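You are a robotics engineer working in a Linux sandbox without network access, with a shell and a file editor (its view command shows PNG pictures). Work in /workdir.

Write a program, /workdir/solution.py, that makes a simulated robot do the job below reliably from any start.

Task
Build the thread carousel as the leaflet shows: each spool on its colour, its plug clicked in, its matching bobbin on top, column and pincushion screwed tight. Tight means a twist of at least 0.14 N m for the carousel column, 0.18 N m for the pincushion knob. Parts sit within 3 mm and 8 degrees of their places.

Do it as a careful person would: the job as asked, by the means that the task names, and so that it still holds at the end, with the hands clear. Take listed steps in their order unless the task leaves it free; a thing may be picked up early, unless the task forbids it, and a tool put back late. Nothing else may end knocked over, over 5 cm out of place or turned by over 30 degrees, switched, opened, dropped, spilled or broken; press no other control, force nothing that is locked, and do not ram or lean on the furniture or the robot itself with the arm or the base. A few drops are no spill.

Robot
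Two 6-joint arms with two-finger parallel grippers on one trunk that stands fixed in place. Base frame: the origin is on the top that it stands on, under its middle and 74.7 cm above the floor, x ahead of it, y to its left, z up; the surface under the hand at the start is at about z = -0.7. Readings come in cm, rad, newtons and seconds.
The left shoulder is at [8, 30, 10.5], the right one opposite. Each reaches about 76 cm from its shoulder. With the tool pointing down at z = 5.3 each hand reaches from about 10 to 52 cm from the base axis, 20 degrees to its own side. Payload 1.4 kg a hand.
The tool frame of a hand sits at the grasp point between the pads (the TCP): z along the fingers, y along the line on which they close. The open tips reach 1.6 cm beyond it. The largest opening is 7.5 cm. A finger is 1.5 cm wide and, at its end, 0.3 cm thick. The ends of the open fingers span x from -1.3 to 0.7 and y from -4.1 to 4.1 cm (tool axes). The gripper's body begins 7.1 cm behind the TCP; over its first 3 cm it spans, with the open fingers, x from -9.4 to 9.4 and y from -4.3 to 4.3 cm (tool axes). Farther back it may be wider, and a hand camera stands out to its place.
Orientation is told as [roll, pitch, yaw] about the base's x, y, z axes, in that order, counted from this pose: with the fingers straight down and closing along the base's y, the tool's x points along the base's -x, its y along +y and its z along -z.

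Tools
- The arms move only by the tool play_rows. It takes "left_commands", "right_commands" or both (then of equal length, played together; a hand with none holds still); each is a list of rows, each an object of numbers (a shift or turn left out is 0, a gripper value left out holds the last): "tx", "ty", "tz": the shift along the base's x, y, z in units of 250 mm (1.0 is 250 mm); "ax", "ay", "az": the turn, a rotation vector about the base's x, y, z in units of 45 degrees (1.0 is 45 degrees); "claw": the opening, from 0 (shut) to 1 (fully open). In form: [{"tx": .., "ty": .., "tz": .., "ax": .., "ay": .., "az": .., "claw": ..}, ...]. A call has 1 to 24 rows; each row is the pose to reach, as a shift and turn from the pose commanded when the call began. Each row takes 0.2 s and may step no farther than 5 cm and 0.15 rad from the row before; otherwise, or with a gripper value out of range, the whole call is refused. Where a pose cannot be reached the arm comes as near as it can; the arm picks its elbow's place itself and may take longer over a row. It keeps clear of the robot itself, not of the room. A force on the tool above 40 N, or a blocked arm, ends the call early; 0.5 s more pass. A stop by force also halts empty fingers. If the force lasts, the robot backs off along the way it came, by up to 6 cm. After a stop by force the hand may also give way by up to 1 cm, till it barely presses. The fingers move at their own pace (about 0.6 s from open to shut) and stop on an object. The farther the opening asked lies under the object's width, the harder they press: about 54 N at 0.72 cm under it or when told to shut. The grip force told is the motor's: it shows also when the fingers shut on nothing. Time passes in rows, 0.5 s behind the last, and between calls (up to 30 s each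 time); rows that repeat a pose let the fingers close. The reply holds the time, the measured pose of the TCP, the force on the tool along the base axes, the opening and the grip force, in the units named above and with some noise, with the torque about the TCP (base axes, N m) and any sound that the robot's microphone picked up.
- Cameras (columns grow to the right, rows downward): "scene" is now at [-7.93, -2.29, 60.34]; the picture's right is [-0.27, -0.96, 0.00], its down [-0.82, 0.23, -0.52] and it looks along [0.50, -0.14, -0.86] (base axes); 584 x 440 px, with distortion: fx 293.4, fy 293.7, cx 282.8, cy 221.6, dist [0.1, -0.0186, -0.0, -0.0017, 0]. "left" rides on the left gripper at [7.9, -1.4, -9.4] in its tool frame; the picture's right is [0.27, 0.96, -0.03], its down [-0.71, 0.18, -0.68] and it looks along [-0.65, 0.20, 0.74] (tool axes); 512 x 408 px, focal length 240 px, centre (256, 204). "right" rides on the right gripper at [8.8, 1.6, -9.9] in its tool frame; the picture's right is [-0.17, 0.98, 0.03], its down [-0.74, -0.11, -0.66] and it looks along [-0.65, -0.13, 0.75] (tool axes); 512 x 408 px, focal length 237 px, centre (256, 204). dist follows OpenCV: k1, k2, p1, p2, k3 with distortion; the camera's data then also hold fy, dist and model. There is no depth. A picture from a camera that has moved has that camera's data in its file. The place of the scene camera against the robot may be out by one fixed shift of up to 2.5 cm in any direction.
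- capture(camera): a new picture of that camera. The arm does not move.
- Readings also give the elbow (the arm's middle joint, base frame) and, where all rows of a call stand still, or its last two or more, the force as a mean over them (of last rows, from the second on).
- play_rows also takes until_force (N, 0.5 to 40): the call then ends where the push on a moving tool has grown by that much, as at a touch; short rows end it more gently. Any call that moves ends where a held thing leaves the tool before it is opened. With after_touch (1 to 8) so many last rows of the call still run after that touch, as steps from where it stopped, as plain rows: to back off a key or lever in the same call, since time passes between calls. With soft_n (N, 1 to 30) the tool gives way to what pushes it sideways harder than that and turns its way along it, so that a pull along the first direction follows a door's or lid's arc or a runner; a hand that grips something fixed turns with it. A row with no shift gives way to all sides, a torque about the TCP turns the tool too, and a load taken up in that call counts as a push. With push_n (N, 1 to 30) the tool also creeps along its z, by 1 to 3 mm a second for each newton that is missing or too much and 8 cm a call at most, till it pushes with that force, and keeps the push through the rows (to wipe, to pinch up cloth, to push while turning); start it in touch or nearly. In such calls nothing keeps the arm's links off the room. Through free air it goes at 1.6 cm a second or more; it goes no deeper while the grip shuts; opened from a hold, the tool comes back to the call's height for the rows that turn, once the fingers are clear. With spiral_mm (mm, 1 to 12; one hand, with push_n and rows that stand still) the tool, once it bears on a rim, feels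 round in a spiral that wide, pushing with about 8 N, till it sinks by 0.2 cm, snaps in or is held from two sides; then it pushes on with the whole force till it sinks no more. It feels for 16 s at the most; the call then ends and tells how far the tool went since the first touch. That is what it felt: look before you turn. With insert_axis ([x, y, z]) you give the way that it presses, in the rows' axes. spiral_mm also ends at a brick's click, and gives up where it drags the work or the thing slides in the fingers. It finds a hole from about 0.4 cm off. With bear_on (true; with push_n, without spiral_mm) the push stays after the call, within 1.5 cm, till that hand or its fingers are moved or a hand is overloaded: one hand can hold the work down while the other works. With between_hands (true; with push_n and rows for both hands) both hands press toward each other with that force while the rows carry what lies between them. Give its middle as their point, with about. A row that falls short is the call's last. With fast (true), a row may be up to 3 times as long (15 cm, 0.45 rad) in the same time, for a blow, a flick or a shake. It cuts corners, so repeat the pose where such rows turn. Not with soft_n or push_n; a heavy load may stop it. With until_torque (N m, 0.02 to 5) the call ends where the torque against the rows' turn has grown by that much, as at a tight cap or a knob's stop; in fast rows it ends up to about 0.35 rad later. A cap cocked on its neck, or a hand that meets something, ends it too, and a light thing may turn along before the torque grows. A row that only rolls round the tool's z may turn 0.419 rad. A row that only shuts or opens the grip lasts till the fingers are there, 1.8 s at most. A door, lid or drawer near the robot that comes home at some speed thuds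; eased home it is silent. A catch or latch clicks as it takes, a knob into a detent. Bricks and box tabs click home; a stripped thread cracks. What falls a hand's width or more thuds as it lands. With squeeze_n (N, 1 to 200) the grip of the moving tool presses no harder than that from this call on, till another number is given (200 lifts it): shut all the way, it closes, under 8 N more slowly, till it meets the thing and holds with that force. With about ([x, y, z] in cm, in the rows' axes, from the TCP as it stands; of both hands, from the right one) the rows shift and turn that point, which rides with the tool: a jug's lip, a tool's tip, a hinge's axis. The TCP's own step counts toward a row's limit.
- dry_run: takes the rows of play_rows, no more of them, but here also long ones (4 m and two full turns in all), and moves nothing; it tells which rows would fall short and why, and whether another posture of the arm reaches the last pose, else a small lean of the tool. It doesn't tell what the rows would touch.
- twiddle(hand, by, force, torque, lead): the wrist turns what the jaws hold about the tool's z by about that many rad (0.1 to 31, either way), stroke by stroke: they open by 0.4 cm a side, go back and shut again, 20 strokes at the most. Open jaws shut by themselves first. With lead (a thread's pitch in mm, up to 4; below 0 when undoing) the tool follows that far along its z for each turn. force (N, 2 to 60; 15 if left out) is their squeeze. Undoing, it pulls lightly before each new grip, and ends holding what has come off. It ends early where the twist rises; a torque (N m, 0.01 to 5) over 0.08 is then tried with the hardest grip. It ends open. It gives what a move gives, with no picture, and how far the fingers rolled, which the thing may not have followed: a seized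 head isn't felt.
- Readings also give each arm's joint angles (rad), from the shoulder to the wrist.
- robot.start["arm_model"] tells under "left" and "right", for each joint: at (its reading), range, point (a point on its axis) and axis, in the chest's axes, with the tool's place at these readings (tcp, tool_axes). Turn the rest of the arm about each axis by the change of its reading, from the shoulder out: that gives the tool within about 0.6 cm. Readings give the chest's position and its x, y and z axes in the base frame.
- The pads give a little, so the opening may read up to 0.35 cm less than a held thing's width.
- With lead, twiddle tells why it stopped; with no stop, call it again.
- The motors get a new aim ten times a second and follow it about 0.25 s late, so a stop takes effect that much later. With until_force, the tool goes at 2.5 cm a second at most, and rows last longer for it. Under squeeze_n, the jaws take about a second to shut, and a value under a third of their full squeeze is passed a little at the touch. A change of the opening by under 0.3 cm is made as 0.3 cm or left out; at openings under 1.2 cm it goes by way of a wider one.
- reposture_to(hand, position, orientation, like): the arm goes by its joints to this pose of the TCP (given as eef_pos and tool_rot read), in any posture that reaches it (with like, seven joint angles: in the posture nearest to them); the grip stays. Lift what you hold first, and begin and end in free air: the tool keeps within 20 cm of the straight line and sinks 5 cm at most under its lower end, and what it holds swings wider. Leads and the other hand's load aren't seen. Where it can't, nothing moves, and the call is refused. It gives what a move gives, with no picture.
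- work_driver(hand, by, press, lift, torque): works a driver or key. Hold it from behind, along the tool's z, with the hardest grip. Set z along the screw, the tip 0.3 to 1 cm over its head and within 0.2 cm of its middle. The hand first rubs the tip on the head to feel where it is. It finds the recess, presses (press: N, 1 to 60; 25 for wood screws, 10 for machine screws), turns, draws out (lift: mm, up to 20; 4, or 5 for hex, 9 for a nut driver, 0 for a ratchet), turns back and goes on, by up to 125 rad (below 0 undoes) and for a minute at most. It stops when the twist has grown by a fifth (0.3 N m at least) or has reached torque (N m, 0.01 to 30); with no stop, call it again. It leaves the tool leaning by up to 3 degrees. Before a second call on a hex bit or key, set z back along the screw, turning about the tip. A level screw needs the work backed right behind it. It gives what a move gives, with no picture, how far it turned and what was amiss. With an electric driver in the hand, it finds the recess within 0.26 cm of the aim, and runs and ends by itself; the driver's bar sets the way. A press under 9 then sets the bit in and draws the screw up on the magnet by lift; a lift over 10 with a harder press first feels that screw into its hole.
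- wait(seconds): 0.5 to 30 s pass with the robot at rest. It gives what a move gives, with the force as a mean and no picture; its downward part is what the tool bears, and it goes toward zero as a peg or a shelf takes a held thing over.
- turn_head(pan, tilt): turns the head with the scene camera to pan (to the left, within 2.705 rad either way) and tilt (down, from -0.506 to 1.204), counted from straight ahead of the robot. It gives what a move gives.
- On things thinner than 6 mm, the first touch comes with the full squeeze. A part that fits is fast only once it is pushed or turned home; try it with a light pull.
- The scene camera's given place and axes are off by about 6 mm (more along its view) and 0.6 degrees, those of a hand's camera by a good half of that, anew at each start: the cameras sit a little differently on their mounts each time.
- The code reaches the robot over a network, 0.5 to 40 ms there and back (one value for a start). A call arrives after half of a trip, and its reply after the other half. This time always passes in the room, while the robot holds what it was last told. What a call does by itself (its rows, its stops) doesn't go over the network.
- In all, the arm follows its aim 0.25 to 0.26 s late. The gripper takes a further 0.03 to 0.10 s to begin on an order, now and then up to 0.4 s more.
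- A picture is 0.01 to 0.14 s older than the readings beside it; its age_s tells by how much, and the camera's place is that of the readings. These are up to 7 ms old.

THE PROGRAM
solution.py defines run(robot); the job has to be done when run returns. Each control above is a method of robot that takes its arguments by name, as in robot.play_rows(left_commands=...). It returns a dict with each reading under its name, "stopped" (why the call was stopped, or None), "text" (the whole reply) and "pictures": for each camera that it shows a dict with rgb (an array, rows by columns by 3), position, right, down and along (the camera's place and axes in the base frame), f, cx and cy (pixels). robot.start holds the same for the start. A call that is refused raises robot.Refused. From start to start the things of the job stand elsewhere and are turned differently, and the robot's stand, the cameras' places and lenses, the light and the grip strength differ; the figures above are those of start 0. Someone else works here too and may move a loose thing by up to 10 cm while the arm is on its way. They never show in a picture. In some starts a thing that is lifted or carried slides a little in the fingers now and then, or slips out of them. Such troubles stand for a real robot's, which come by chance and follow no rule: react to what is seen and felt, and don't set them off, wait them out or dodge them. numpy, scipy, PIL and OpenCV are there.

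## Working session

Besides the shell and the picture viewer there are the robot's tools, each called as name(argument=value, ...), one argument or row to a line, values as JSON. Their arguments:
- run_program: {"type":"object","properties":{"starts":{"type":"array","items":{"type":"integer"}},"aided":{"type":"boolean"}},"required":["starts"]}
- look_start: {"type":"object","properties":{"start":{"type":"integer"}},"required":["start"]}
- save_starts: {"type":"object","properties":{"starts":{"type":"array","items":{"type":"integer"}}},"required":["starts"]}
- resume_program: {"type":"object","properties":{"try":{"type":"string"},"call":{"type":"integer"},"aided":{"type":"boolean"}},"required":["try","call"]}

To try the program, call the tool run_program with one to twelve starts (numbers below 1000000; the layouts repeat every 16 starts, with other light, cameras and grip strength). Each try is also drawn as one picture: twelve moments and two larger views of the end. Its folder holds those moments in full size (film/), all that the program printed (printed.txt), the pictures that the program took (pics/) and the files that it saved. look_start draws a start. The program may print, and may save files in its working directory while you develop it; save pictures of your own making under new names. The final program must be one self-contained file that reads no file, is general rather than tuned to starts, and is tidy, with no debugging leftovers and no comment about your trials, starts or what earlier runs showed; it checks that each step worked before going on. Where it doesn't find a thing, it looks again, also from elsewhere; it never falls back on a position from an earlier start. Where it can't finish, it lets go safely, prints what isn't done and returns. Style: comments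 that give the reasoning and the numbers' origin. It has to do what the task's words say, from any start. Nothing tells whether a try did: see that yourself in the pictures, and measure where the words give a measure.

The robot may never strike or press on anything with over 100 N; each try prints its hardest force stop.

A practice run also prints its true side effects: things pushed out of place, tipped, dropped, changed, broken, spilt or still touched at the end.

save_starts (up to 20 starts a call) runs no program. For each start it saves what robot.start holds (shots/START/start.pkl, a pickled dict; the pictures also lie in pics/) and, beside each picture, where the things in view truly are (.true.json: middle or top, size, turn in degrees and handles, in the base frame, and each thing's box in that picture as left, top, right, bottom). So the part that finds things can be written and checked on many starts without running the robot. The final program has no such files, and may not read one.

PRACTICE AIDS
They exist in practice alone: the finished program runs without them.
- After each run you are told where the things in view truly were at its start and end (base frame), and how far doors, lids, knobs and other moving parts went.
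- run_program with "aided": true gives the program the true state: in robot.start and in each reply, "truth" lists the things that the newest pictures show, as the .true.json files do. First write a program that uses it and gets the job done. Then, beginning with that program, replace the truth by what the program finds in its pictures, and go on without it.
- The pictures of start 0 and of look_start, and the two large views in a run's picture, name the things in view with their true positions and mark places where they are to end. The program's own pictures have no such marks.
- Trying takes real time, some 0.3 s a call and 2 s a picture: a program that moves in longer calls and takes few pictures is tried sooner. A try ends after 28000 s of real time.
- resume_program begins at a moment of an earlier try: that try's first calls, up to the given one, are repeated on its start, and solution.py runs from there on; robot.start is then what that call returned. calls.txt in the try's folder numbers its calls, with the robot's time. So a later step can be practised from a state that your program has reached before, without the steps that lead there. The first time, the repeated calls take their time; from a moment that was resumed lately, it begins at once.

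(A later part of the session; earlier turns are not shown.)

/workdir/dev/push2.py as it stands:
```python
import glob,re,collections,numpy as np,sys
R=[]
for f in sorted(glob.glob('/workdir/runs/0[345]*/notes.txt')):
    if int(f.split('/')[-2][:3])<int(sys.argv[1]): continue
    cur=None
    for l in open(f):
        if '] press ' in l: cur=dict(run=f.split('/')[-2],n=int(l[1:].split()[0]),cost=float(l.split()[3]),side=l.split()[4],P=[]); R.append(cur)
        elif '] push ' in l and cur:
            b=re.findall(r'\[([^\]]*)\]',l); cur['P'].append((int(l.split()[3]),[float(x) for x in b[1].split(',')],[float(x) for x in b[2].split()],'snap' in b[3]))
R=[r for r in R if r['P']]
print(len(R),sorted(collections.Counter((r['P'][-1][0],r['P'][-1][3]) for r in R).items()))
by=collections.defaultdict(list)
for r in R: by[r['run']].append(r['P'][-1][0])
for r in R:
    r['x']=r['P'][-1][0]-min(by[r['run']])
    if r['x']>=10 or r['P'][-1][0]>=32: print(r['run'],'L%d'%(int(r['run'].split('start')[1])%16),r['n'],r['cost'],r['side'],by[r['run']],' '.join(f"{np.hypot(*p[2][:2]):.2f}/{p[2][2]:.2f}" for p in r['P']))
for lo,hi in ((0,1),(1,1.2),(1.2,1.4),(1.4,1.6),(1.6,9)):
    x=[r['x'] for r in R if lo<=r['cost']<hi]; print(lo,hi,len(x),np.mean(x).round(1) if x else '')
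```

```bash
cd /workdir && cmp solution.py tmp/final2.py && echo same && wc -l solution.py && sed -i 's/0\[34\]\*/0[345]*/' dev/push2.py && python3 dev/push2.py 53 | tail -30
```

```text
same
2323 solution.py
40 [((17, True), 31), ((22, True), 9)]
0 1 14 1.8
1 1.2 9 0.0
1.2 1.4 8 1.2
1.4 1.6 2 0.0
1.6 9 7 1.4
```

```bash
cd /workdir && python3 -c "import ast,sys;ast.parse(open('solution.py').read());print('ok')" && grep -n -i -E "open\(|truth|note\(|pickle|start [0-9]|trial|earlier run" solution.py | head -20; sed -n 1,80p solution.py
```

```text
ok
"""Builds the thread carousel: column, spools, plugs, bobbins, thimble, dish, pincushion knob."""
import collections
import contextlib
import copy
import itertools

import cv2
import numpy as np
from scipy.optimize import least_squares
from scipy.spatial import ConvexHull
from scipy.spatial.transform import Rotation

EX, EY, EZ = np.eye(3)
DOWN = np.diag([-1.0, 1.0, -1.0])  # the tool's axes with the fingers straight down
DEG = np.pi / 180


# ---------------------------------------------------------------- geometry

def turn(vector):
    return cv2.Rodrigues(np.asarray(vector, float))[0]


def turn_of(matrix):
    return Rotation.from_matrix(matrix).as_rotvec()


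def norm(v):
    return np.linalg.norm(v, axis=-1)


def unit(v):
    v = np.asarray(v, float)
    return v / np.maximum(norm(v), 1e-12)[..., None]


def wrap(angle):
    return (angle + np.pi) % (2 * np.pi) - np.pi


def heading(angle):
    return np.stack([np.cos(angle), np.sin(angle), 0 * angle], -1)


def swing(a, b):
    """The smallest rotation that takes direction a to direction b."""
    axis = np.cross(a, b)
    angle = np.arctan2(norm(axis), a @ b)
    return turn(unit(axis if norm(axis) > 1e-9 else np.cross(a, [0.6, 0.64, 0.48])) * angle)


class Pose:
    """A place p and axes R (as columns); a @ b chains poses, a(points) maps points."""

    def __init__(self, p=(0, 0, 0), R=np.eye(3)):
        self.p, self.R = np.array(p, float), np.array(R, float)

    def __matmul__(self, other):
        return Pose(self(other.p), self.R @ other.R)

    def __call__(self, points):
        return np.asarray(points) @ self.R.T + self.p

    @property
    def inv(self):
        return Pose(-self.p @ self.R, self.R.T)

    @property
    def axis(self):
        return self.R[:, 2]

    def shifted(self, shift):
        return Pose(self.p + shift, self.R)

    def turned(self, vector, about):
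        R = turn(vector)
        return Pose(about + R @ (self.p - about), R @ self.R)

    def toward(self, other, share):
        return Pose(self.p + share * (other.p - self.p), turn(share * turn_of(other.R @ self.R.T)) @ self.R)
```

run_program(
  starts=[500,501,502,503,504,505,506,507,508,509,510,511],
)

```text
start 500: the program ran to its end; ended at 1335 s after 818 calls; force stops 0; side effects: none; picture: runs/054_start500/film.png
truly, at the start (base frame, cm): carousel base middle [31.1, -4.9, 2.0], turned -109.0 degrees; red silk spool middle [14.9, 9.1, 2.0], turned -36.0 degrees; red silk bobbin middle [38.0, 33.3, 0.3], turned 157.0 degrees; yellow silk spool middle [29.7, 33.6, 2.0], turned 16.0 degrees; yellow silk bobbin middle [27.1, -16.6, 0.3], turned -14.0 degrees; green silk spool middle [15.4, -27.9, 2.0], turned -28.0 degrees; green silk bobbin middle [27.2, 8.3, 0.3], turned -10.0 degrees; blue silk spool middle [34.4, 13.5, 2.0], turned 153.0 degrees; blue silk bobbin middle [54.2, 25.2, 0.3], turned -83.0 degrees; quilting thimble middle [44.4, -35.2, 0.8], turned -168.0 degrees; brass dish middle [18.7, -15.6, 0.5], turned 18.0 degrees; bobbin plug middle [47.3, -28.6, 0.6], turned 24.0 degrees; bobbin plug middle [39.2, -19.6, 0.6], turned -158.0 degrees; bobbin plug middle [23.0, -28.8, 0.6], turned -52.0 degrees; bobbin plug middle [19.1, 2.2, 0.6], turned 172.0 degrees; carousel column middle [44.9, -6.4, 1.3], turned 131.0 degrees
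truly, at the end (base frame, cm): carousel base middle [31.1, -4.9, 2.0], turned -109.0 degrees; red silk spool middle [27.8, -9.4, 4.0], turned -50.0 degrees; red silk bobbin middle [27.8, -9.4, 7.9], turned 114.0 degrees; yellow silk spool middle [34.4, -9.5, 4.0], turned -28.0 degrees; yellow silk bobbin middle [34.4, -9.5, 7.8], turned -58.0 degrees; green silk spool middle [36.5, -3.3, 4.0], turned -42.0 degrees; green silk bobbin middle [36.4, -3.2, 7.8], turned -39.0 degrees; blue silk spool middle [31.3, 0.7, 4.0], turned 78.0 degrees; blue silk bobbin middle [31.3, 0.6, 7.8], turned -143.0 degrees; quilting thimble middle [25.8, -3.1, 2.8], turned 86.0 degrees; brass dish middle [31.1, -4.9, 11.3], turned -43.0 degrees; bobbin plug middle [36.5, -3.3, 6.7], turned 51.0 degrees; bobbin plug middle [34.4, -9.5, 6.7], turned -69.0 degrees; bobbin plug middle [27.8, -9.4, 6.7], turned 155.0 degrees; bobbin plug middle [31.3, 0.7, 6.7], turned 170.0 degrees; carousel column middle [31.1, -4.9, 6.9], turned -148.0 degrees
Setback: the column is not where it was.
The carousel is built.

start 501: the program ran to its end; ended at 1412 s after 857 calls; force stops 0; side effects: none; picture: runs/054_start501/film.png
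truly, at the start (base frame, cm): carousel base middle [35.2, -3.8, 1.3], turned -83.0 degrees; red silk spool middle [25.4, -46.3, 1.4], turned -177.0 degrees; red silk bobbin middle [22.0, 0.1, -0.3], turned 127.0 degrees; yellow silk spool middle [49.9, -15.0, 1.4], turned 157.0 degrees; yellow silk bobbin middle [48.0, 3.0, -0.3], turned 167.0 degrees; green silk spool middle [19.3, 22.3, 1.4], turned 89.0 degrees; green silk bobbin middle [17.1, 25.9, -0.3], turned 81.0 degrees; blue silk spool middle [36.8, 18.4, 1.4], turned -7.0 degrees; blue silk bobbin middle [32.0, 7.7, -0.3], turned 37.0 degrees; quilting thimble middle [40.2, -34.0, 0.2], turned 128.0 degrees; brass dish middle [58.4, -36.2, -0.2], turned -117.0 degrees; bobbin plug middle [31.9, -18.4, -0.1], turned 46.0 degrees; bobbin plug middle [40.4, -27.8, -0.1], turned -128.0 degrees; bobbin plug middle [46.4, -22.0, -0.1], turned -11.0 degrees; bobbin plug middle [15.5, -24.6, -0.1], turned 82.0 degrees; carousel column middle [11.7, -3.6, 0.6], turned 169.0 degrees
truly, at the end (base frame, cm): carousel base middle [35.0, -3.6, 1.3], turned -86.0 degrees; red silk spool middle [33.7, -9.1, 3.4], turned -57.0 degrees; red silk bobbin middle [33.7, -9.1, 7.2], turned 124.0 degrees; yellow silk spool middle [39.8, -6.6, 3.4], turned -41.0 degrees; yellow silk bobbin middle [39.8, -6.6, 7.2], turned -121.0 degrees; green silk spool middle [39.3, 0.0, 3.4], turned -123.0 degrees; green silk bobbin middle [39.3, 0.0, 7.2], turned 124.0 degrees; blue silk spool middle [32.9, 1.5, 3.4], turned -55.0 degrees; blue silk bobbin middle [32.9, 1.5, 7.2], turned 50.0 degrees; quilting thimble middle [29.5, -4.1, 2.2], turned 140.0 degrees; brass dish middle [35.0, -3.7, 10.6], turned -74.0 degrees; bobbin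 plug middle [33.7, -9.1, 6.1], turned -75.0 degrees; bobbin plug middle [39.3, 0.0, 6.1], turned 77.0 degrees; bobbin plug middle [32.9, 1.5, 6.1], turned -168.0 degrees; bobbin plug middle [39.8, -6.6, 6.1], turned -93.0 degrees; carousel column middle [35.0, -3.6, 6.3], turned -77.0 degrees
The carousel is built.

start 502: the program ran to its end; ended at 1273 s after 794 calls; force stops 0; side effects: none; picture: runs/054_start502/film.png
truly, at the start (base frame, cm): carousel base middle [36.7, 15.2, 2.1], turned -107.0 degrees; red silk bobbin middle [26.1, 28.8, 0.5], turned 95.0 degrees; yellow silk spool middle [48.3, 8.1, 2.1], turned 29.0 degrees; yellow silk bobbin middle [45.7, 37.7, 0.5], turned 52.0 degrees; green silk bobbin middle [16.0, 20.4, 0.5], turned -160.0 degrees; blue silk spool middle [47.4, -2.8, 2.1], turned -119.0 degrees; blue silk bobbin middle [48.4, 27.2, 0.5], turned 103.0 degrees; quilting thimble middle [30.3, -3.2, 1.0], turned -21.0 degrees; brass dish middle [38.4, -32.3, 0.6], turned -21.0 degrees; bobbin plug middle [45.8, -14.4, 0.7], turned 129.0 degrees; bobbin plug middle [42.4, -21.5, 0.7], turned -122.0 degrees; bobbin plug middle [34.6, 1.5, 0.7], turned 176.0 degrees; bobbin plug middle [24.0, 1.5, 0.7], turned -154.0 degrees; carousel column middle [15.7, -4.9, 1.4], turned -54.0 degrees; pincushion knob middle [32.8, 44.8, 2.3], turned -146.0 degrees; plug block middle [36.7, -11.6, 0.9], turned -97.0 degrees
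truly, at the end (base frame, cm): carousel base middle [36.7, 15.2, 2.1], turned -107.0 degrees; red silk spool middle [33.5, 10.6, 4.1], turned 54.0 degrees; red silk bobbin middle [33.5, 10.6, 8.0], turned 50.0 degrees; yellow silk spool middle [40.1, 10.7, 4.1], turned 15.0 degrees; yellow silk bobbin middle [40.1, 10.7, 8.0], turned 7.0 degrees; green silk spool middle [42.0, 17.0, 4.1], turned -93.0 degrees; green silk bobbin middle [42.0, 17.0, 8.0], turned -130.0 degrees; blue silk spool middle [36.7, 20.8, 4.1], turned -165.0 degrees; blue silk bobbin middle [36.7, 20.7, 8.0], turned 119.0 degrees; quilting thimble middle [31.4, 16.8, 3.0], turned 9.0 degrees; brass dish middle [36.7, 15.2, 11.4], turned 84.0 degrees; bobbin plug middle [42.0, 17.0, 6.8], turned 82.0 degrees; bobbin plug middle [40.1, 10.7, 6.8], turned -68.0 degrees; bobbin plug middle [33.5, 10.6, 6.8], turned -137.0 degrees; bobbin plug middle [36.7, 20.8, 6.8], turned 82.0 degrees; carousel column middle [36.7, 15.2, 7.1], turned -57.0 degrees
The carousel is built.

start 503: the program ran to its end; ended at 1394 s after 839 calls; force stops 0; side effects: none; picture: runs/054_start503/film.png
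truly, at the start (base frame, cm): carousel base middle [37.1, -0.4, 2.2], turned -87.0 degrees; red silk spool middle [27.8, 17.3, 2.2], turned -39.0 degrees; red silk bobbin middle [31.4, 25.9, 0.6], turned 20.0 degrees; yellow silk spool middle [40.5, 31.6, 2.2], turned -40.0 degrees; yellow silk bobbin middle [34.3, 36.8, 0.6], turned -119.0 degrees; green silk spool middle [43.8, 18.3, 2.2], turned -88.0 degrees; green silk bobbin middle [19.6, 15.2, 0.6], turned 157.0 degrees; blue silk spool middle [14.4, -23.9, 2.2], turned 101.0 degrees; blue silk bobbin middle [43.0, 12.1, 0.6], turned 13.0 degrees; quilting thimble middle [37.7, 22.3, 1.0], turned -139.0 degrees; brass dish middle [28.2, -12.6, 0.7], turned -119.0 degrees; bobbin plug middle [26.4, -23.3, 0.8], turned -104.0 degrees; bobbin plug middle [18.6, -12.1, 0.8], turned 56.0 degrees; bobbin plug middle [43.3, -19.4, 0.8], turned 166.0 degrees; bobbin plug middle [50.7, -25.9, 0.8], turned -168.0 degrees; carousel column middle [28.0, -33.8, 1.5], turned 101.0 degrees
truly, at the end (base frame, cm): carousel base middle [37.1, -0.4, 2.2], turned -87.0 degrees; red silk spool middle [35.7, -5.8, 4.2], turned 98.0 degrees; red silk bobbin middle [35.7, -5.7, 8.1], turned -40.0 degrees; yellow silk spool middle [41.8, -3.5, 4.2], turned -54.0 degrees; yellow silk bobbin middle [41.8, -3.5, 8.1], turned -134.0 degrees; green silk spool middle [41.5, 3.1, 4.2], turned -74.0 degrees; green silk bobbin middle [41.6, 3.1, 8.1], turned -158.0 degrees; blue silk spool middle [35.2, 4.8, 4.2], turned -94.0 degrees; blue silk bobbin middle [35.2, 4.8, 8.1], turned -17.0 degrees; quilting thimble middle [31.6, -0.6, 3.0], turned -124.0 degrees; brass dish middle [37.1, -0.4, 11.5], turned -133.0 degrees; bobbin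 plug middle [41.5, 3.1, 6.9], turned 82.0 degrees; bobbin plug middle [41.8, -3.5, 6.9], turned -83.0 degrees; bobbin plug middle [35.2, 4.8, 6.9], turned 64.0 degrees; bobbin plug middle [35.7, -5.8, 6.9], turned -68.0 degrees; carousel column middle [37.1, -0.4, 7.1], turned -61.0 degrees
The carousel is built.

start 504: the program ran to its end; ended at 1592 s after 940 calls; force stops 0; side effects: none; picture: runs/054_start504/film.png
truly, at the start (base frame, cm): carousel base middle [40.1, -13.5, 2.0], turned -70.0 degrees; red silk spool middle [35.3, 7.0, 2.1], turned -26.0 degrees; red silk bobbin middle [45.8, 13.6, 0.4], turned -114.0 degrees; yellow silk spool middle [33.6, 13.4, 2.1], turned 74.0 degrees; yellow silk bobbin middle [34.4, -3.0, 0.4], turned -26.0 degrees; green silk spool middle [46.7, 7.5, 2.1], turned 86.0 degrees; green silk bobbin middle [35.4, 27.4, 0.4], turned 116.0 degrees; blue silk spool middle [20.6, 21.1, 2.1], turned 180.0 degrees; blue silk bobbin middle [14.4, 8.2, 0.4], turned 114.0 degrees; quilting thimble middle [23.3, -19.4, 0.9], turned -60.0 degrees; brass dish middle [39.1, -43.5, 0.5], turned 108.0 degrees; bobbin plug middle [34.6, -29.1, 0.7], turned -144.0 degrees; bobbin plug middle [59.5, -36.2, 0.7], turned 26.0 degrees; bobbin plug middle [27.9, -25.5, 0.7], turned -66.0 degrees; bobbin plug middle [19.7, -27.8, 0.7], turned 138.0 degrees; carousel column middle [55.1, -25.6, 1.4], turned 40.0 degrees
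truly, at the end (base frame, cm): carousel base middle [40.1, -13.5, 2.0], turned -70.0 degrees; red silk spool middle [40.3, -19.0, 4.1], turned -10.0 degrees; red silk bobbin middle [40.3, -19.1, 7.9], turned 142.0 degrees; yellow silk spool middle [45.4, -15.1, 4.1], turned -3.0 degrees; yellow silk bobbin middle [45.5, -15.1, 7.9], turned -86.0 degrees; green silk spool middle [43.2, -8.8, 4.1], turned 12.0 degrees; green silk bobbin middle [43.2, -8.8, 7.9], turned 84.0 degrees; blue silk spool middle [36.6, -9.0, 4.1], turned -165.0 degrees; blue silk bobbin middle [36.6, -9.0, 7.9], turned 68.0 degrees; quilting thimble middle [34.7, -15.3, 2.9], turned -120.0 degrees; brass dish middle [40.0, -13.5, 11.3], turned 138.0 degrees; bobbin plug middle [43.2, -8.8, 6.8], turned 127.0 degrees; bobbin plug middle [45.4, -15.1, 6.8], turned -64.0 degrees; bobbin plug middle [36.6, -9.0, 6.8], turned 159.0 degrees; bobbin plug middle [40.3, -19.0, 6.8], turned -145.0 degrees; carousel column middle [40.1, -13.5, 7.0], turned 126.0 degrees
The carousel is built.

start 505: the program ran to its end; ended at 1485 s after 882 calls; force stops 0; side effects: none; picture: runs/054_start505/film.png
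truly, at the start (base frame, cm): carousel base middle [41.8, 6.7, 1.5], turned -172.0 degrees; red silk spool middle [18.3, 25.0, 1.6], turned -35.0 degrees; red silk bobbin middle [41.8, 26.1, -0.1], turned 135.0 degrees; yellow silk spool middle [23.2, 0.7, 1.6], turned 162.0 degrees; yellow silk bobbin middle [35.6, 51.7, -0.1], turned 137.0 degrees; green silk spool middle [38.5, 22.7, 1.6], turned -90.0 degrees; green silk bobbin middle [27.3, 31.3, -0.1], turned 157.0 degrees; blue silk spool middle [54.5, 26.9, 1.6], turned 93.0 degrees; blue silk bobbin middle [37.0, 43.8, -0.1], turned 108.0 degrees; quilting thimble middle [31.2, -6.7, 0.4], turned -135.0 degrees; brass dish middle [49.6, -27.0, 0.0], turned -127.0 degrees; bobbin plug middle [22.5, 15.7, 0.2], turned -174.0 degrees; bobbin plug middle [52.1, 11.7, 0.2], turned 112.0 degrees; bobbin plug middle [19.2, 6.1, 0.2], turned 71.0 degrees; bobbin plug middle [26.6, -26.0, 0.2], turned -71.0 degrees; carousel column middle [18.2, -20.3, 0.9], turned 145.0 degrees
truly, at the end (base frame, cm): carousel base middle [41.7, 6.7, 1.5], turned -172.0 degrees; red silk spool middle [36.3, 7.7, 3.6], turned 174.0 degrees; red silk bobbin middle [36.3, 7.7, 7.4], turned 75.0 degrees; yellow silk spool middle [39.2, 1.7, 3.6], turned 166.0 degrees; yellow silk bobbin middle [39.2, 1.7, 7.4], turned 62.0 degrees; green silk spool middle [45.6, 2.7, 3.6], turned -134.0 degrees; green silk bobbin middle [45.6, 2.7, 7.4], turned 111.0 degrees; blue silk spool middle [46.7, 9.2, 3.6], turned -90.0 degrees; blue silk bobbin middle [46.8, 9.2, 7.4], turned 18.0 degrees; quilting thimble middle [41.0, 12.2, 2.4], turned -150.0 degrees; brass dish middle [41.8, 6.7, 10.8], turned -97.0 degrees; bobbin plug middle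 [45.6, 2.7, 6.3], turned -85.0 degrees; bobbin plug middle [39.2, 1.7, 6.3], turned -140.0 degrees; bobbin plug middle [46.7, 9.2, 6.3], turned 78.0 degrees; bobbin plug middle [36.3, 7.7, 6.3], turned -142.0 degrees; carousel column middle [41.7, 6.7, 6.5], turned -69.0 degrees
Setback: the yellow spool has been moved.
The carousel is built.

start 506: the program ran to its end; ended at 1491 s after 921 calls; force stops 0; side effects: none; picture: runs/054_start506/film.png
truly, at the start (base frame, cm): carousel base middle [18.8, -1.0, 1.8], turned 0.0 degrees; red silk spool middle [45.0, 28.1, 1.9], turned 163.0 degrees; red silk bobbin middle [39.6, 22.2, 0.2], turned -151.0 degrees; yellow silk spool middle [37.4, 29.6, 1.9], turned -110.0 degrees; yellow silk bobbin middle [50.5, 22.7, 0.2], turned 177.0 degrees; green silk spool middle [32.5, 42.1, 1.9], turned -120.0 degrees; green silk bobbin middle [38.8, 10.2, 0.2], turned 156.0 degrees; blue silk spool middle [22.9, -28.1, 1.9], turned 105.0 degrees; blue silk bobbin middle [44.2, 13.3, 0.2], turned 154.0 degrees; quilting thimble middle [55.7, -32.1, 0.7], turned 64.0 degrees; brass dish middle [40.9, -31.8, 0.3], turned -36.0 degrees; bobbin plug middle [50.5, -11.0, 0.5], turned -45.0 degrees; bobbin plug middle [32.7, -9.6, 0.5], turned 122.0 degrees; bobbin plug middle [15.4, -20.8, 0.5], turned -151.0 degrees; bobbin plug middle [19.5, -35.2, 0.5], turned -139.0 degrees; carousel column middle [38.0, -1.6, 1.2], turned 163.0 degrees
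truly, at the end (base frame, cm): carousel base middle [18.8, -1.0, 1.8], turned 0.0 degrees; red silk spool middle [24.2, -2.8, 3.9], turned 176.0 degrees; red silk bobbin middle [24.2, -2.8, 7.7], turned 163.0 degrees; yellow silk spool middle [22.2, 3.5, 3.9], turned 129.0 degrees; yellow silk bobbin middle [22.2, 3.5, 7.7], turned 147.0 degrees; green silk spool middle [15.6, 3.5, 3.9], turned 161.0 degrees; green silk bobbin middle [15.6, 3.6, 7.7], turned 156.0 degrees; blue silk spool middle [13.5, -2.7, 3.9], turned -90.0 degrees; blue silk bobbin middle [13.6, -2.7, 7.7], turned 109.0 degrees; quilting thimble middle [18.8, -6.6, 2.7], turned 153.0 degrees; brass dish middle [18.8, -1.0, 11.1], turned 24.0 degrees; bobbin plug middle [15.6, 3.5, 6.6], turned 62.0 degrees; bobbin plug middle [13.5, -2.7, 6.6], turned -41.0 degrees; bobbin plug middle [22.2, 3.5, 6.6], turned 60.0 degrees; bobbin plug middle [24.2, -2.8, 6.6], turned -78.0 degrees; carousel column middle [18.8, -1.0, 6.8], turned 168.0 degrees
Setback: the column slipped out of the fingers.
The carousel is built.

start 507: the program ran to its end; ended at 1351 s after 827 calls; force stops 0; side effects: none; picture: runs/054_start507/film.png
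truly, at the start (base frame, cm): carousel base middle [24.0, -8.5, 1.6], turned -108.0 degrees; red silk spool middle [8.5, 7.9, 1.6], turned -86.0 degrees; red silk bobbin middle [39.6, 24.2, 0.0], turned 66.0 degrees; yellow silk spool middle [40.3, -1.2, 1.6], turned 82.0 degrees; yellow silk bobbin middle [30.1, 14.9, 0.0], turned -64.0 degrees; green silk spool middle [43.6, -12.6, 1.6], turned 73.0 degrees; green silk bobbin middle [41.5, 8.8, 0.0], turned 117.0 degrees; blue silk spool middle [67.8, -34.1, 1.6], turned 2.0 degrees; blue silk bobbin middle [21.5, 6.3, 0.0], turned -9.0 degrees; quilting thimble middle [29.0, -30.6, 0.5], turned -12.0 degrees; brass dish middle [49.8, -38.4, 0.1], turned -98.0 degrees; bobbin plug middle [26.2, -52.7, 0.2], turned 177.0 degrees; bobbin plug middle [39.4, -25.7, 0.2], turned 46.0 degrees; bobbin plug middle [17.5, -27.5, 0.2], turned 157.0 degrees; bobbin plug middle [46.7, -46.2, 0.2], turned 85.0 degrees; carousel column middle [48.4, -32.1, 0.9], turned -148.0 degrees
truly, at the end (base frame, cm): carousel base middle [24.0, -8.5, 1.6], turned -108.0 degrees; red silk spool middle [20.8, -13.1, 3.6], turned -129.0 degrees; red silk bobbin middle [20.8, -13.2, 7.5], turned -9.0 degrees; yellow silk spool middle [27.3, -13.0, 3.6], turned -157.0 degrees; yellow silk bobbin middle [27.3, -13.0, 7.5], turned -49.0 degrees; green silk spool middle [29.4, -6.8, 3.6], turned 43.0 degrees; green silk bobbin middle [29.3, -6.8, 7.5], turned 82.0 degrees; blue silk spool middle [24.0, -2.9, 3.6], turned 46.0 degrees; blue silk bobbin middle [24.0, -2.8, 7.5], turned 6.0 degrees; quilting thimble middle [18.7, -6.9, 2.5], turned 78.0 degrees; brass dish middle [24.0, -8.6, 10.9], turned 22.0 degrees; bobbin plug middle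 [20.8, -13.1, 6.3], turned -75.0 degrees; bobbin plug middle [29.4, -6.8, 6.3], turned 44.0 degrees; bobbin plug middle [27.3, -13.0, 6.3], turned -56.0 degrees; carousel column middle [24.0, -8.5, 6.5], turned -45.0 degrees; pincushion knob middle [24.0, -8.5, 13.0], turned 167.0 degrees
The carousel is built.

start 508: the program ran to its end; ended at 1350 s after 834 calls; force stops 0; side effects: none; picture: runs/054_start508/film.png
truly, at the start (base frame, cm): carousel base middle [34.0, -1.1, 1.7], turned -91.0 degrees; red silk spool middle [37.2, 19.1, 1.7], turned 21.0 degrees; red silk bobbin middle [48.7, -8.7, 0.1], turned -8.0 degrees; yellow silk spool middle [23.7, 40.4, 1.7], turned 1.0 degrees; yellow silk bobbin middle [45.2, 18.5, 0.1], turned 103.0 degrees; green silk spool middle [41.5, 38.3, 1.7], turned -155.0 degrees; green silk bobbin middle [27.4, 29.2, 0.1], turned 51.0 degrees; blue silk spool middle [58.4, -35.1, 1.7], turned -91.0 degrees; blue silk bobbin middle [33.4, 14.1, 0.1], turned 80.0 degrees; quilting thimble middle [15.5, -15.5, 0.5], turned -91.0 degrees; brass dish middle [14.5, -0.1, 0.2], turned -103.0 degrees; bobbin plug middle [44.8, -29.4, 0.3], turned -164.0 degrees; bobbin plug middle [49.8, -18.2, 0.3], turned 45.0 degrees; bobbin plug middle [30.3, -16.0, 0.3], turned -53.0 degrees; bobbin plug middle [23.8, -21.8, 0.3], turned -119.0 degrees; carousel column middle [26.5, -31.6, 1.0], turned -162.0 degrees
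truly, at the end (base frame, cm): carousel base middle [34.0, -1.1, 1.7], turned -91.0 degrees; red silk spool middle [32.2, -6.4, 3.7], turned -53.0 degrees; red silk bobbin middle [32.2, -6.5, 7.6], turned 23.0 degrees; yellow silk spool middle [38.5, -4.5, 3.7], turned -74.0 degrees; yellow silk bobbin middle [38.5, -4.5, 7.6], turned 104.0 degrees; green silk spool middle [38.6, 2.0, 3.7], turned 158.0 degrees; green silk bobbin middle [38.6, 2.0, 7.6], turned -24.0 degrees; blue silk spool middle [32.3, 4.2, 3.7], turned -166.0 degrees; blue silk bobbin middle [32.3, 4.2, 7.6], turned 20.0 degrees; quilting thimble middle [28.5, -1.1, 2.5], turned 77.0 degrees; brass dish middle [34.1, -1.2, 11.0], turned -43.0 degrees; bobbin plug middle [32.2, -6.4, 6.4], turned -64.0 degrees; bobbin plug middle [38.5, -4.5, 6.4], turned -82.0 degrees; bobbin plug middle [32.3, 4.2, 6.4], turned 71.0 degrees; bobbin plug middle [38.6, 2.0, 6.4], turned 51.0 degrees; carousel column middle [34.0, -1.1, 6.6], turned -66.0 degrees
The carousel is built.

start 509: the program ran to its end; ended at 1378 s after 836 calls; force stops 0; side effects: none; picture: runs/054_start509/film.png
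truly, at the start (base frame, cm): carousel base middle [39.1, -9.4, 1.5], turned -10.0 degrees; red silk spool middle [25.7, -0.7, 1.5], turned 77.0 degrees; red silk bobbin middle [37.7, 30.3, -0.1], turned 77.0 degrees; yellow silk spool middle [37.0, 8.7, 1.5], turned -128.0 degrees; yellow silk bobbin middle [19.7, 5.2, -0.1], turned -125.0 degrees; green silk spool middle [42.1, 24.0, 1.5], turned -129.0 degrees; green silk bobbin middle [42.7, 36.9, -0.1], turned -140.0 degrees; blue silk spool middle [19.8, 19.5, 1.5], turned 86.0 degrees; blue silk bobbin middle [30.1, 19.3, -0.1], turned 74.0 degrees; quilting thimble middle [14.5, 1.8, 0.4], turned 67.0 degrees; brass dish middle [29.2, -50.4, 0.0], turned 49.0 degrees; bobbin plug middle [46.0, -27.1, 0.1], turned -53.0 degrees; bobbin plug middle [44.8, -31.6, 0.1], turned -42.0 degrees; bobbin plug middle [14.3, -6.6, 0.1], turned -73.0 degrees; bobbin plug middle [13.0, -28.9, 0.1], turned -137.0 degrees; carousel column middle [13.6, -13.5, 0.8], turned -7.0 degrees
truly, at the end (base frame, cm): carousel base middle [39.1, -9.4, 1.5], turned -10.0 degrees; red silk spool middle [44.0, -12.0, 3.5], turned 33.0 degrees; yellow silk spool middle [43.2, -5.6, 3.5], turned 82.0 degrees; yellow silk bobbin middle [43.3, -5.6, 7.4], turned -170.0 degrees; green silk spool middle [36.7, -4.4, 3.5], turned -174.0 degrees; green silk bobbin middle [36.7, -4.5, 7.4], turned 145.0 degrees; blue silk spool middle [33.6, -10.1, 3.5], turned 161.0 degrees; blue silk bobbin middle [33.6, -10.1, 7.4], turned 45.0 degrees; quilting thimble middle [38.2, -14.9, 2.4], turned 64.0 degrees; brass dish middle [39.1, -9.4, 10.8], turned 139.0 degrees; bobbin plug middle [36.7, -4.4, 6.3], turned 140.0 degrees; bobbin plug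 middle [43.2, -5.6, 6.2], turned 84.0 degrees; bobbin plug middle [33.6, -10.1, 6.2], turned 169.0 degrees; carousel column middle [39.1, -9.4, 6.4], turned -151.0 degrees; pincushion knob middle [39.1, -9.4, 12.9], turned -100.0 degrees; plug block middle [32.7, -28.3, 0.3], turned -142.0 degrees
Setback: the plug is not where it was.
The carousel is built.

start 510: the program ran to its end; ended at 1394 s after 858 calls; force stops 0; side effects: none; picture: runs/054_start510/film.png
truly, at the start (base frame, cm): carousel base middle [38.4, 1.5, 1.3], turned -115.0 degrees; red silk spool middle [25.7, 10.1, 1.4], turned -177.0 degrees; red silk bobbin middle [44.8, 28.3, -0.3], turned 132.0 degrees; yellow silk spool middle [41.2, 20.0, 1.4], turned 153.0 degrees; yellow silk bobbin middle [34.1, 13.2, -0.3], turned -3.0 degrees; green silk spool middle [57.4, 29.3, 1.4], turned 1.0 degrees; green silk bobbin middle [50.0, -4.0, -0.3], turned 94.0 degrees; blue silk spool middle [52.0, 8.6, 1.4], turned 12.0 degrees; blue silk bobbin middle [46.2, 11.9, -0.3], turned -83.0 degrees; quilting thimble middle [20.2, 5.2, 0.2], turned 18.0 degrees; brass dish middle [52.1, -32.8, -0.2], turned -26.0 degrees; bobbin plug middle [17.8, -20.1, 0.0], turned -73.0 degrees; bobbin plug middle [27.4, -16.9, 0.0], turned -61.0 degrees; bobbin plug middle [23.1, -30.4, 0.0], turned -126.0 degrees; bobbin plug middle [12.9, 2.6, 0.0], turned 100.0 degrees; carousel column middle [40.3, -31.2, 0.7], turned 109.0 degrees
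truly, at the end (base frame, cm): carousel base middle [38.4, 1.5, 1.3], turned -115.0 degrees; red silk spool middle [34.6, -2.6, 3.4], turned -146.0 degrees; red silk bobbin middle [34.6, -2.6, 7.2], turned 117.0 degrees; yellow silk spool middle [41.1, -3.3, 3.4], turned 139.0 degrees; yellow silk bobbin middle [41.1, -3.3, 7.2], turned 28.0 degrees; green silk spool middle [43.9, 2.6, 3.4], turned -47.0 degrees; green silk bobbin middle [43.9, 2.6, 7.2], turned 3.0 degrees; blue silk spool middle [39.1, 7.1, 3.4], turned -34.0 degrees; blue silk bobbin middle [39.1, 7.1, 7.2], turned -98.0 degrees; quilting thimble middle [33.4, 3.9, 2.2], turned 79.0 degrees; brass dish middle [38.4, 1.6, 10.6], turned -27.0 degrees; bobbin plug middle [41.1, -3.3, 6.1], turned -76.0 degrees; bobbin plug middle [39.1, 7.1, 6.1], turned 74.0 degrees; bobbin plug middle [34.6, -2.6, 6.1], turned 148.0 degrees; bobbin plug middle [43.9, 2.6, 6.1], turned 68.0 degrees; carousel column middle [38.4, 1.5, 6.3], turned -70.0 degrees
Setback: the red spool has been moved.
The carousel is built.

start 511: the program ran to its end; ended at 1401 s after 878 calls; force stops 0; side effects: none; picture: runs/054_start511/film.png
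truly, at the start (base frame, cm): carousel base middle [27.7, 15.6, 2.0], turned 153.0 degrees; red silk spool middle [8.9, -3.3, 2.0], turned 102.0 degrees; red silk bobbin middle [44.1, 9.4, 0.4], turned 173.0 degrees; yellow silk spool middle [42.3, 33.7, 2.0], turned -61.0 degrees; yellow silk bobbin middle [46.0, 24.0, 0.4], turned -139.0 degrees; green silk spool middle [41.0, 48.2, 2.0], turned -32.0 degrees; green silk bobbin middle [54.3, 13.4, 0.4], turned -169.0 degrees; blue silk spool middle [47.8, 16.2, 2.0], turned 81.0 degrees; blue silk bobbin middle [61.1, 34.6, 0.4], turned 110.0 degrees; quilting thimble middle [36.7, 3.1, 0.9], turned 143.0 degrees; brass dish middle [45.3, -14.1, 0.5], turned -146.0 degrees; bobbin plug middle [32.0, -3.0, 0.6], turned -15.0 degrees; bobbin plug middle [44.8, -34.7, 0.6], turned -159.0 degrees; bobbin plug middle [48.8, -29.9, 0.6], turned -115.0 degrees; bobbin plug middle [24.2, -4.3, 0.6], turned 116.0 degrees; carousel column middle [23.9, -28.5, 1.3], turned -27.0 degrees
truly, at the end (base frame, cm): carousel base middle [27.7, 15.6, 2.0], turned 153.0 degrees; red silk spool middle [23.7, 19.5, 4.0], turned 132.0 degrees; red silk bobbin middle [23.8, 19.5, 7.9], turned -158.0 degrees; yellow silk spool middle [22.7, 13.0, 4.0], turned 165.0 degrees; yellow silk bobbin middle [22.7, 13.0, 7.9], turned 176.0 degrees; green silk spool middle [28.6, 10.1, 4.0], turned -121.0 degrees; green silk bobbin middle [28.5, 10.0, 7.9], turned 146.0 degrees; blue silk spool middle [33.2, 14.7, 4.0], turned 111.0 degrees; blue silk bobbin middle [33.3, 14.7, 7.9], turned 125.0 degrees; quilting thimble middle [30.3, 20.6, 2.9], turned 113.0 degrees; brass dish middle [27.7, 15.6, 11.3], turned -55.0 degrees; bobbin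 plug middle [22.7, 13.0, 6.8], turned 173.0 degrees; bobbin plug middle [23.7, 19.5, 6.8], turned 101.0 degrees; bobbin plug middle [28.6, 10.1, 6.7], turned -138.0 degrees; bobbin plug middle [33.2, 14.7, 6.7], turned 147.0 degrees; carousel column middle [27.7, 15.6, 6.9], turned -156.0 degrees
Setback: the plug has been moved.
The carousel is built.
```

```bash
cd /workdir && cat dev/ends.py && python3 dev/ends.py 054 && ls runs/054_start509 runs/054_start509/film
```

```text
import sys,glob,cv2,numpy as np,os
ims=[]
for d in sorted(glob.glob(f'/workdir/runs/{sys.argv[1]}_*')):
    f=max(glob.glob(d+'/pics/*t.png'),key=lambda s:int(os.path.basename(s).split('_')[0]))
    im=cv2.imread(f); h=cv2.cvtColor(im,cv2.COLOR_BGR2HSV); m=(h[...,1]>90)&(h[...,2]>50); m[:,:100]=m[:,412:]=0; m[:30]=m[330:]=0
    y,x=(int(np.median(a)) for a in np.nonzero(m)); c=cv2.getRectSubPix(im,(280,280),(int(np.clip(x,140,372)),int(np.clip(y,140,268))))[::-1,::-1]
    c=cv2.resize(c,(380,380),interpolation=cv2.INTER_CUBIC); c=(255*(c/255.)**.75).astype(np.uint8); cv2.putText(c,d.split('start')[1],(4,16),0,.55,(0,255,255),1); ims.append(c)
while len(ims)%4: ims.append(ims[0]*0)
cv2.imwrite('/workdir/tmp/m.png',np.vstack([np.hstack(ims[i:i+4]) for i in range(0,len(ims),4)]))
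runs/054_start509:
calls.txt
film
film.png
pics
printed.txt
solution.py

runs/054_start509/film:
00_0s.png
01_29s.png
02_100s.png
03_146s.png
04_211s.png
05_334s.png
06_465s.png
07_710s.png
08_831s.png
09_972s.png
10_1200s.png
11_1378s.png
```

View /workdir/tmp/m.png

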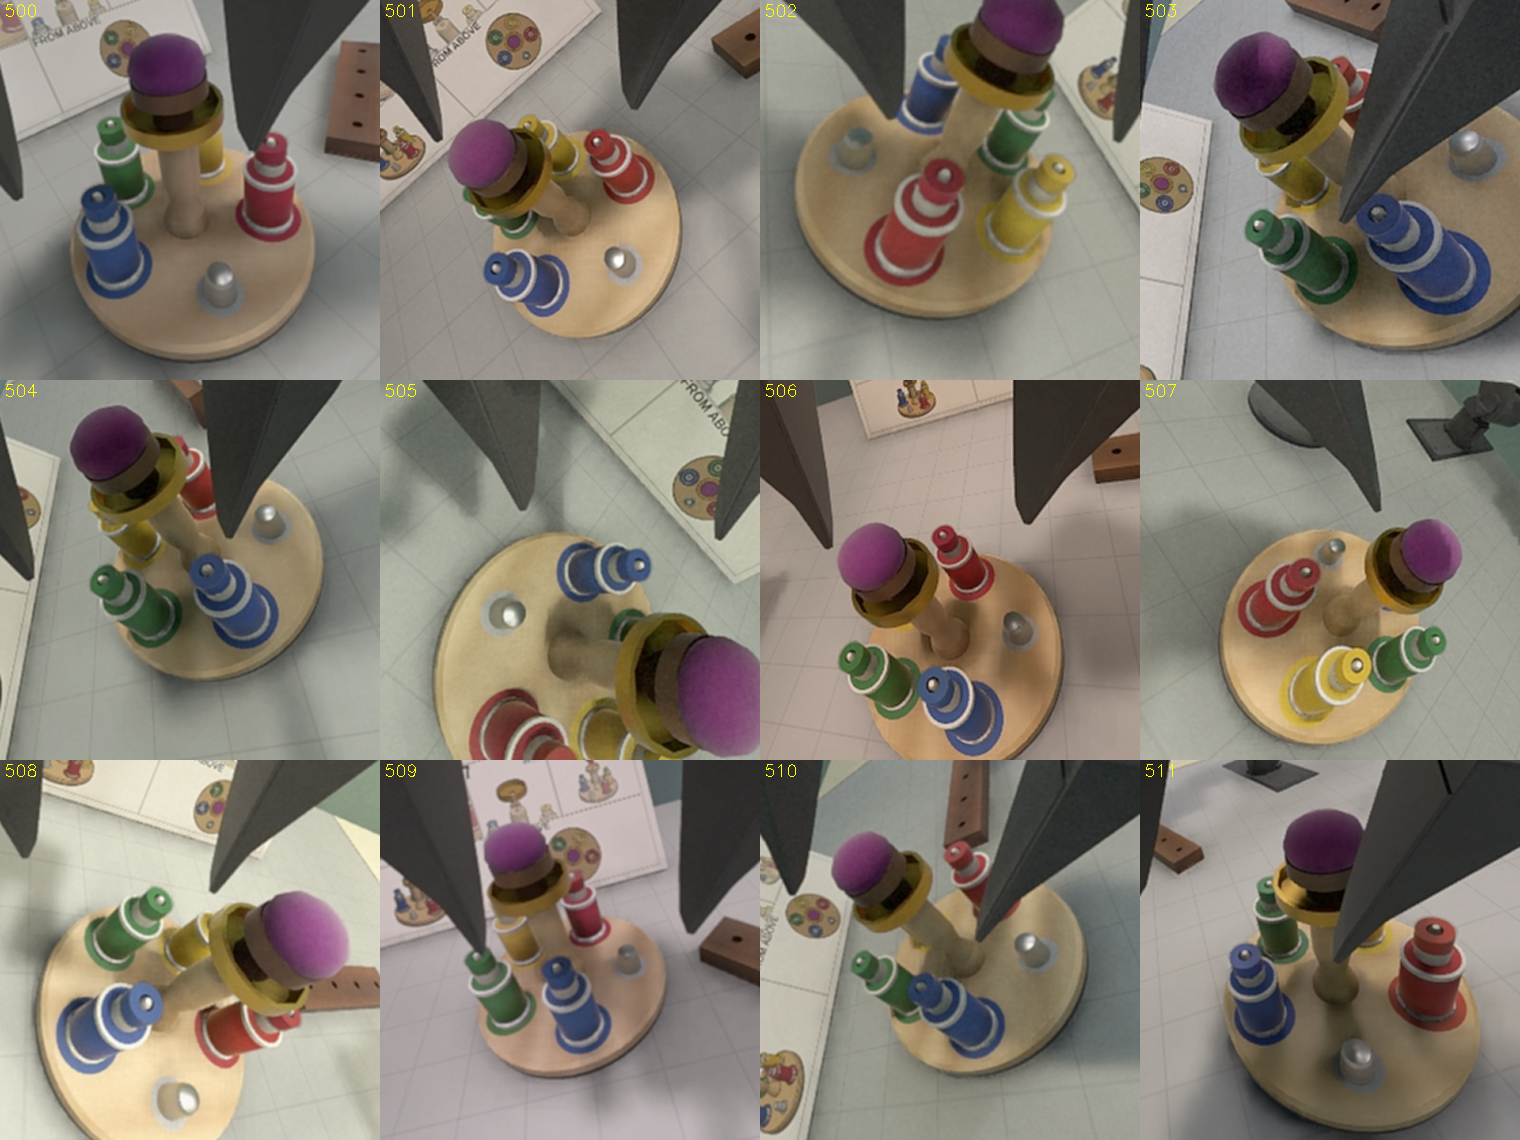

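View /workdir/runs/054_start509/film.png

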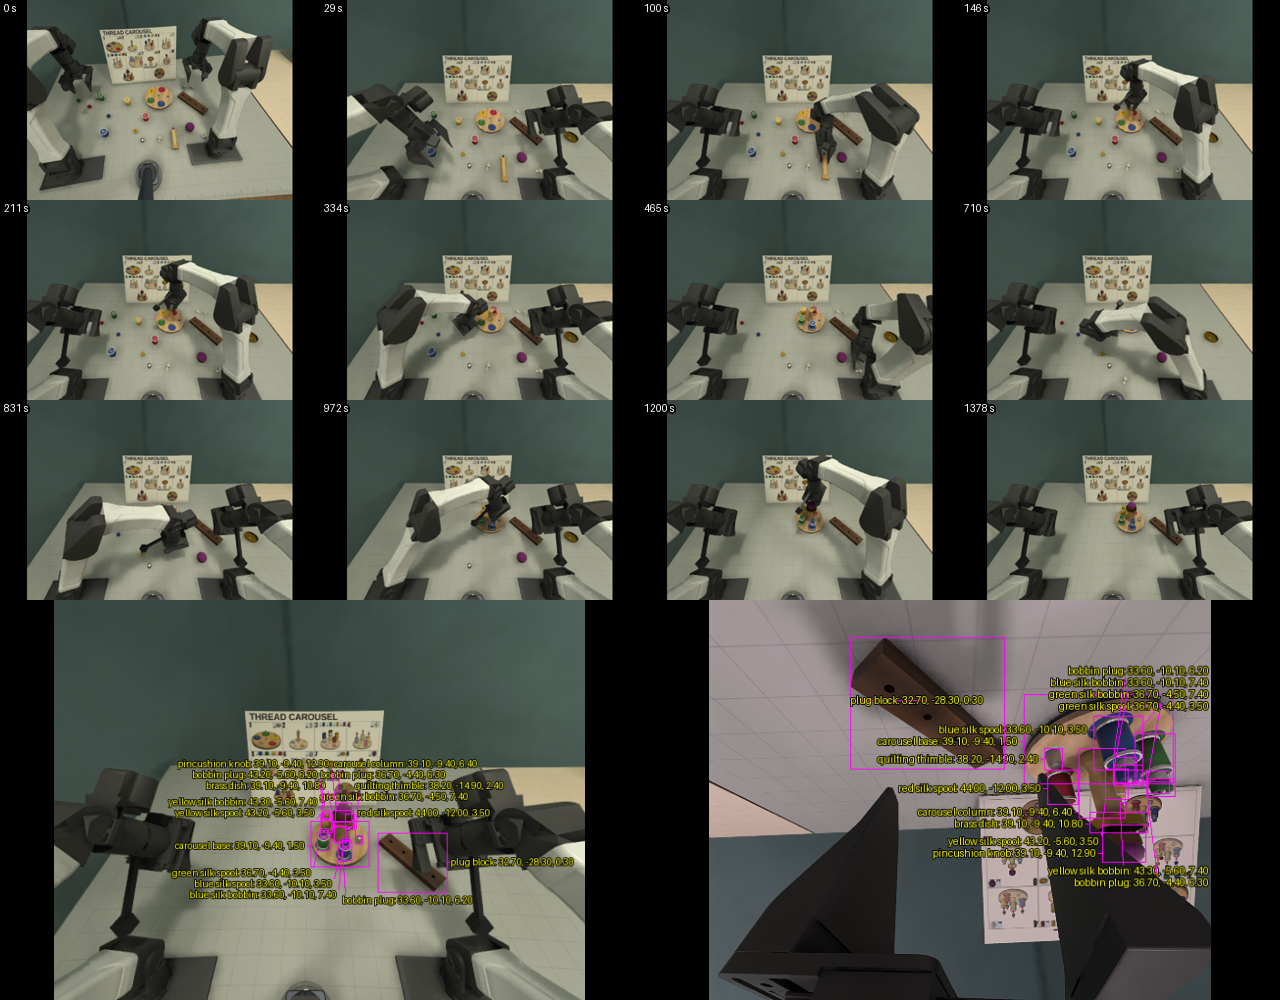

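```bash
cd /workdir && head -c 1200 runs/054_start509/calls.txt; echo; grep -i -E "click|snap|thud|crack|torque|twist" runs/054_start509/calls.txt | cut -c1-260 | head -30; for d in runs/054_*; do echo $d $(grep -c -i -E "click|snap" $d/calls.txt) $(grep -c -i "thud" $d/calls.txt) $(grep -c -i crack $d/calls.txt); done
```

```text
1 0.2 s dry_run
2 2.1 s play_rows
3 5.0 s play_rows
4 5.0 s dry_run
5 7.0 s play_rows
6 9.9 s play_rows
7 11.0 s turn_head
8 11.0 s capture
9 11.7 s dry_run
10 15.0 s play_rows
11 15.0 s capture
12 15.1 s dry_run
13 17.0 s play_rows
14 17.0 s capture
15 17.1 s dry_run
16 19.0 s play_rows
17 19.0 s capture
18 19.1 s dry_run
19 21.1 s play_rows
20 21.1 s capture
21 21.2 s dry_run
22 23.3 s play_rows
23 23.3 s capture
24 23.4 s dry_run
25 28.7 s play_rows
26 29.8 s play_rows
27 29.8 s capture
28 29.9 s dry_run
29 31.6 s play_rows
30 31.6 s capture
31 31.7 s dry_run
32 35.5 s play_rows
33 35.5 s dry_run
34 38.8 s play_rows
35 38.8 s capture
36 38.9 s dry_run
37 41.0 s play_rows
38 41.0 s capture
39 41.1 s dry_run
40 43.0 s play_rows
41 43.1 s capture
42 43.2 s dry_run
43 45.1 s play_rows
44 45.1 s capture
45 45.2 s dry_run
46 47.3 s play_rows
47 47.3 s capture
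48 47.5 s dry_run
49 50.6 s play_rows
50 50.6 s capture
51 50.7 s dry_run
52 52.4 s play_rows
53 52.4 s capture
54 80.8 s play_rows
55 80.9 s dry_run
56 86.2 s play_rows
57 87.5 s play_rows
58 87.5 s capture
59 87.7 s dry_run
60 91.1 s play_rows
61 94.0 s play_rows
62 94.0 s capture
63 94.2 s dry_run
64 97.3 s play_rows
65 98.9 s
runs/054_start500 0 0 0
runs/054_start501 0 0 0
runs/054_start502 0 0 0
runs/054_start503 0 0 0
runs/054_start504 0 0 0
runs/054_start505 0 0 0
runs/054_start506 0 0 0
runs/054_start507 0 0 0
runs/054_start508 0 0 0
runs/054_start509 0 0 0
runs/054_start510 0 0 0
runs/054_start511 0 0 0
```

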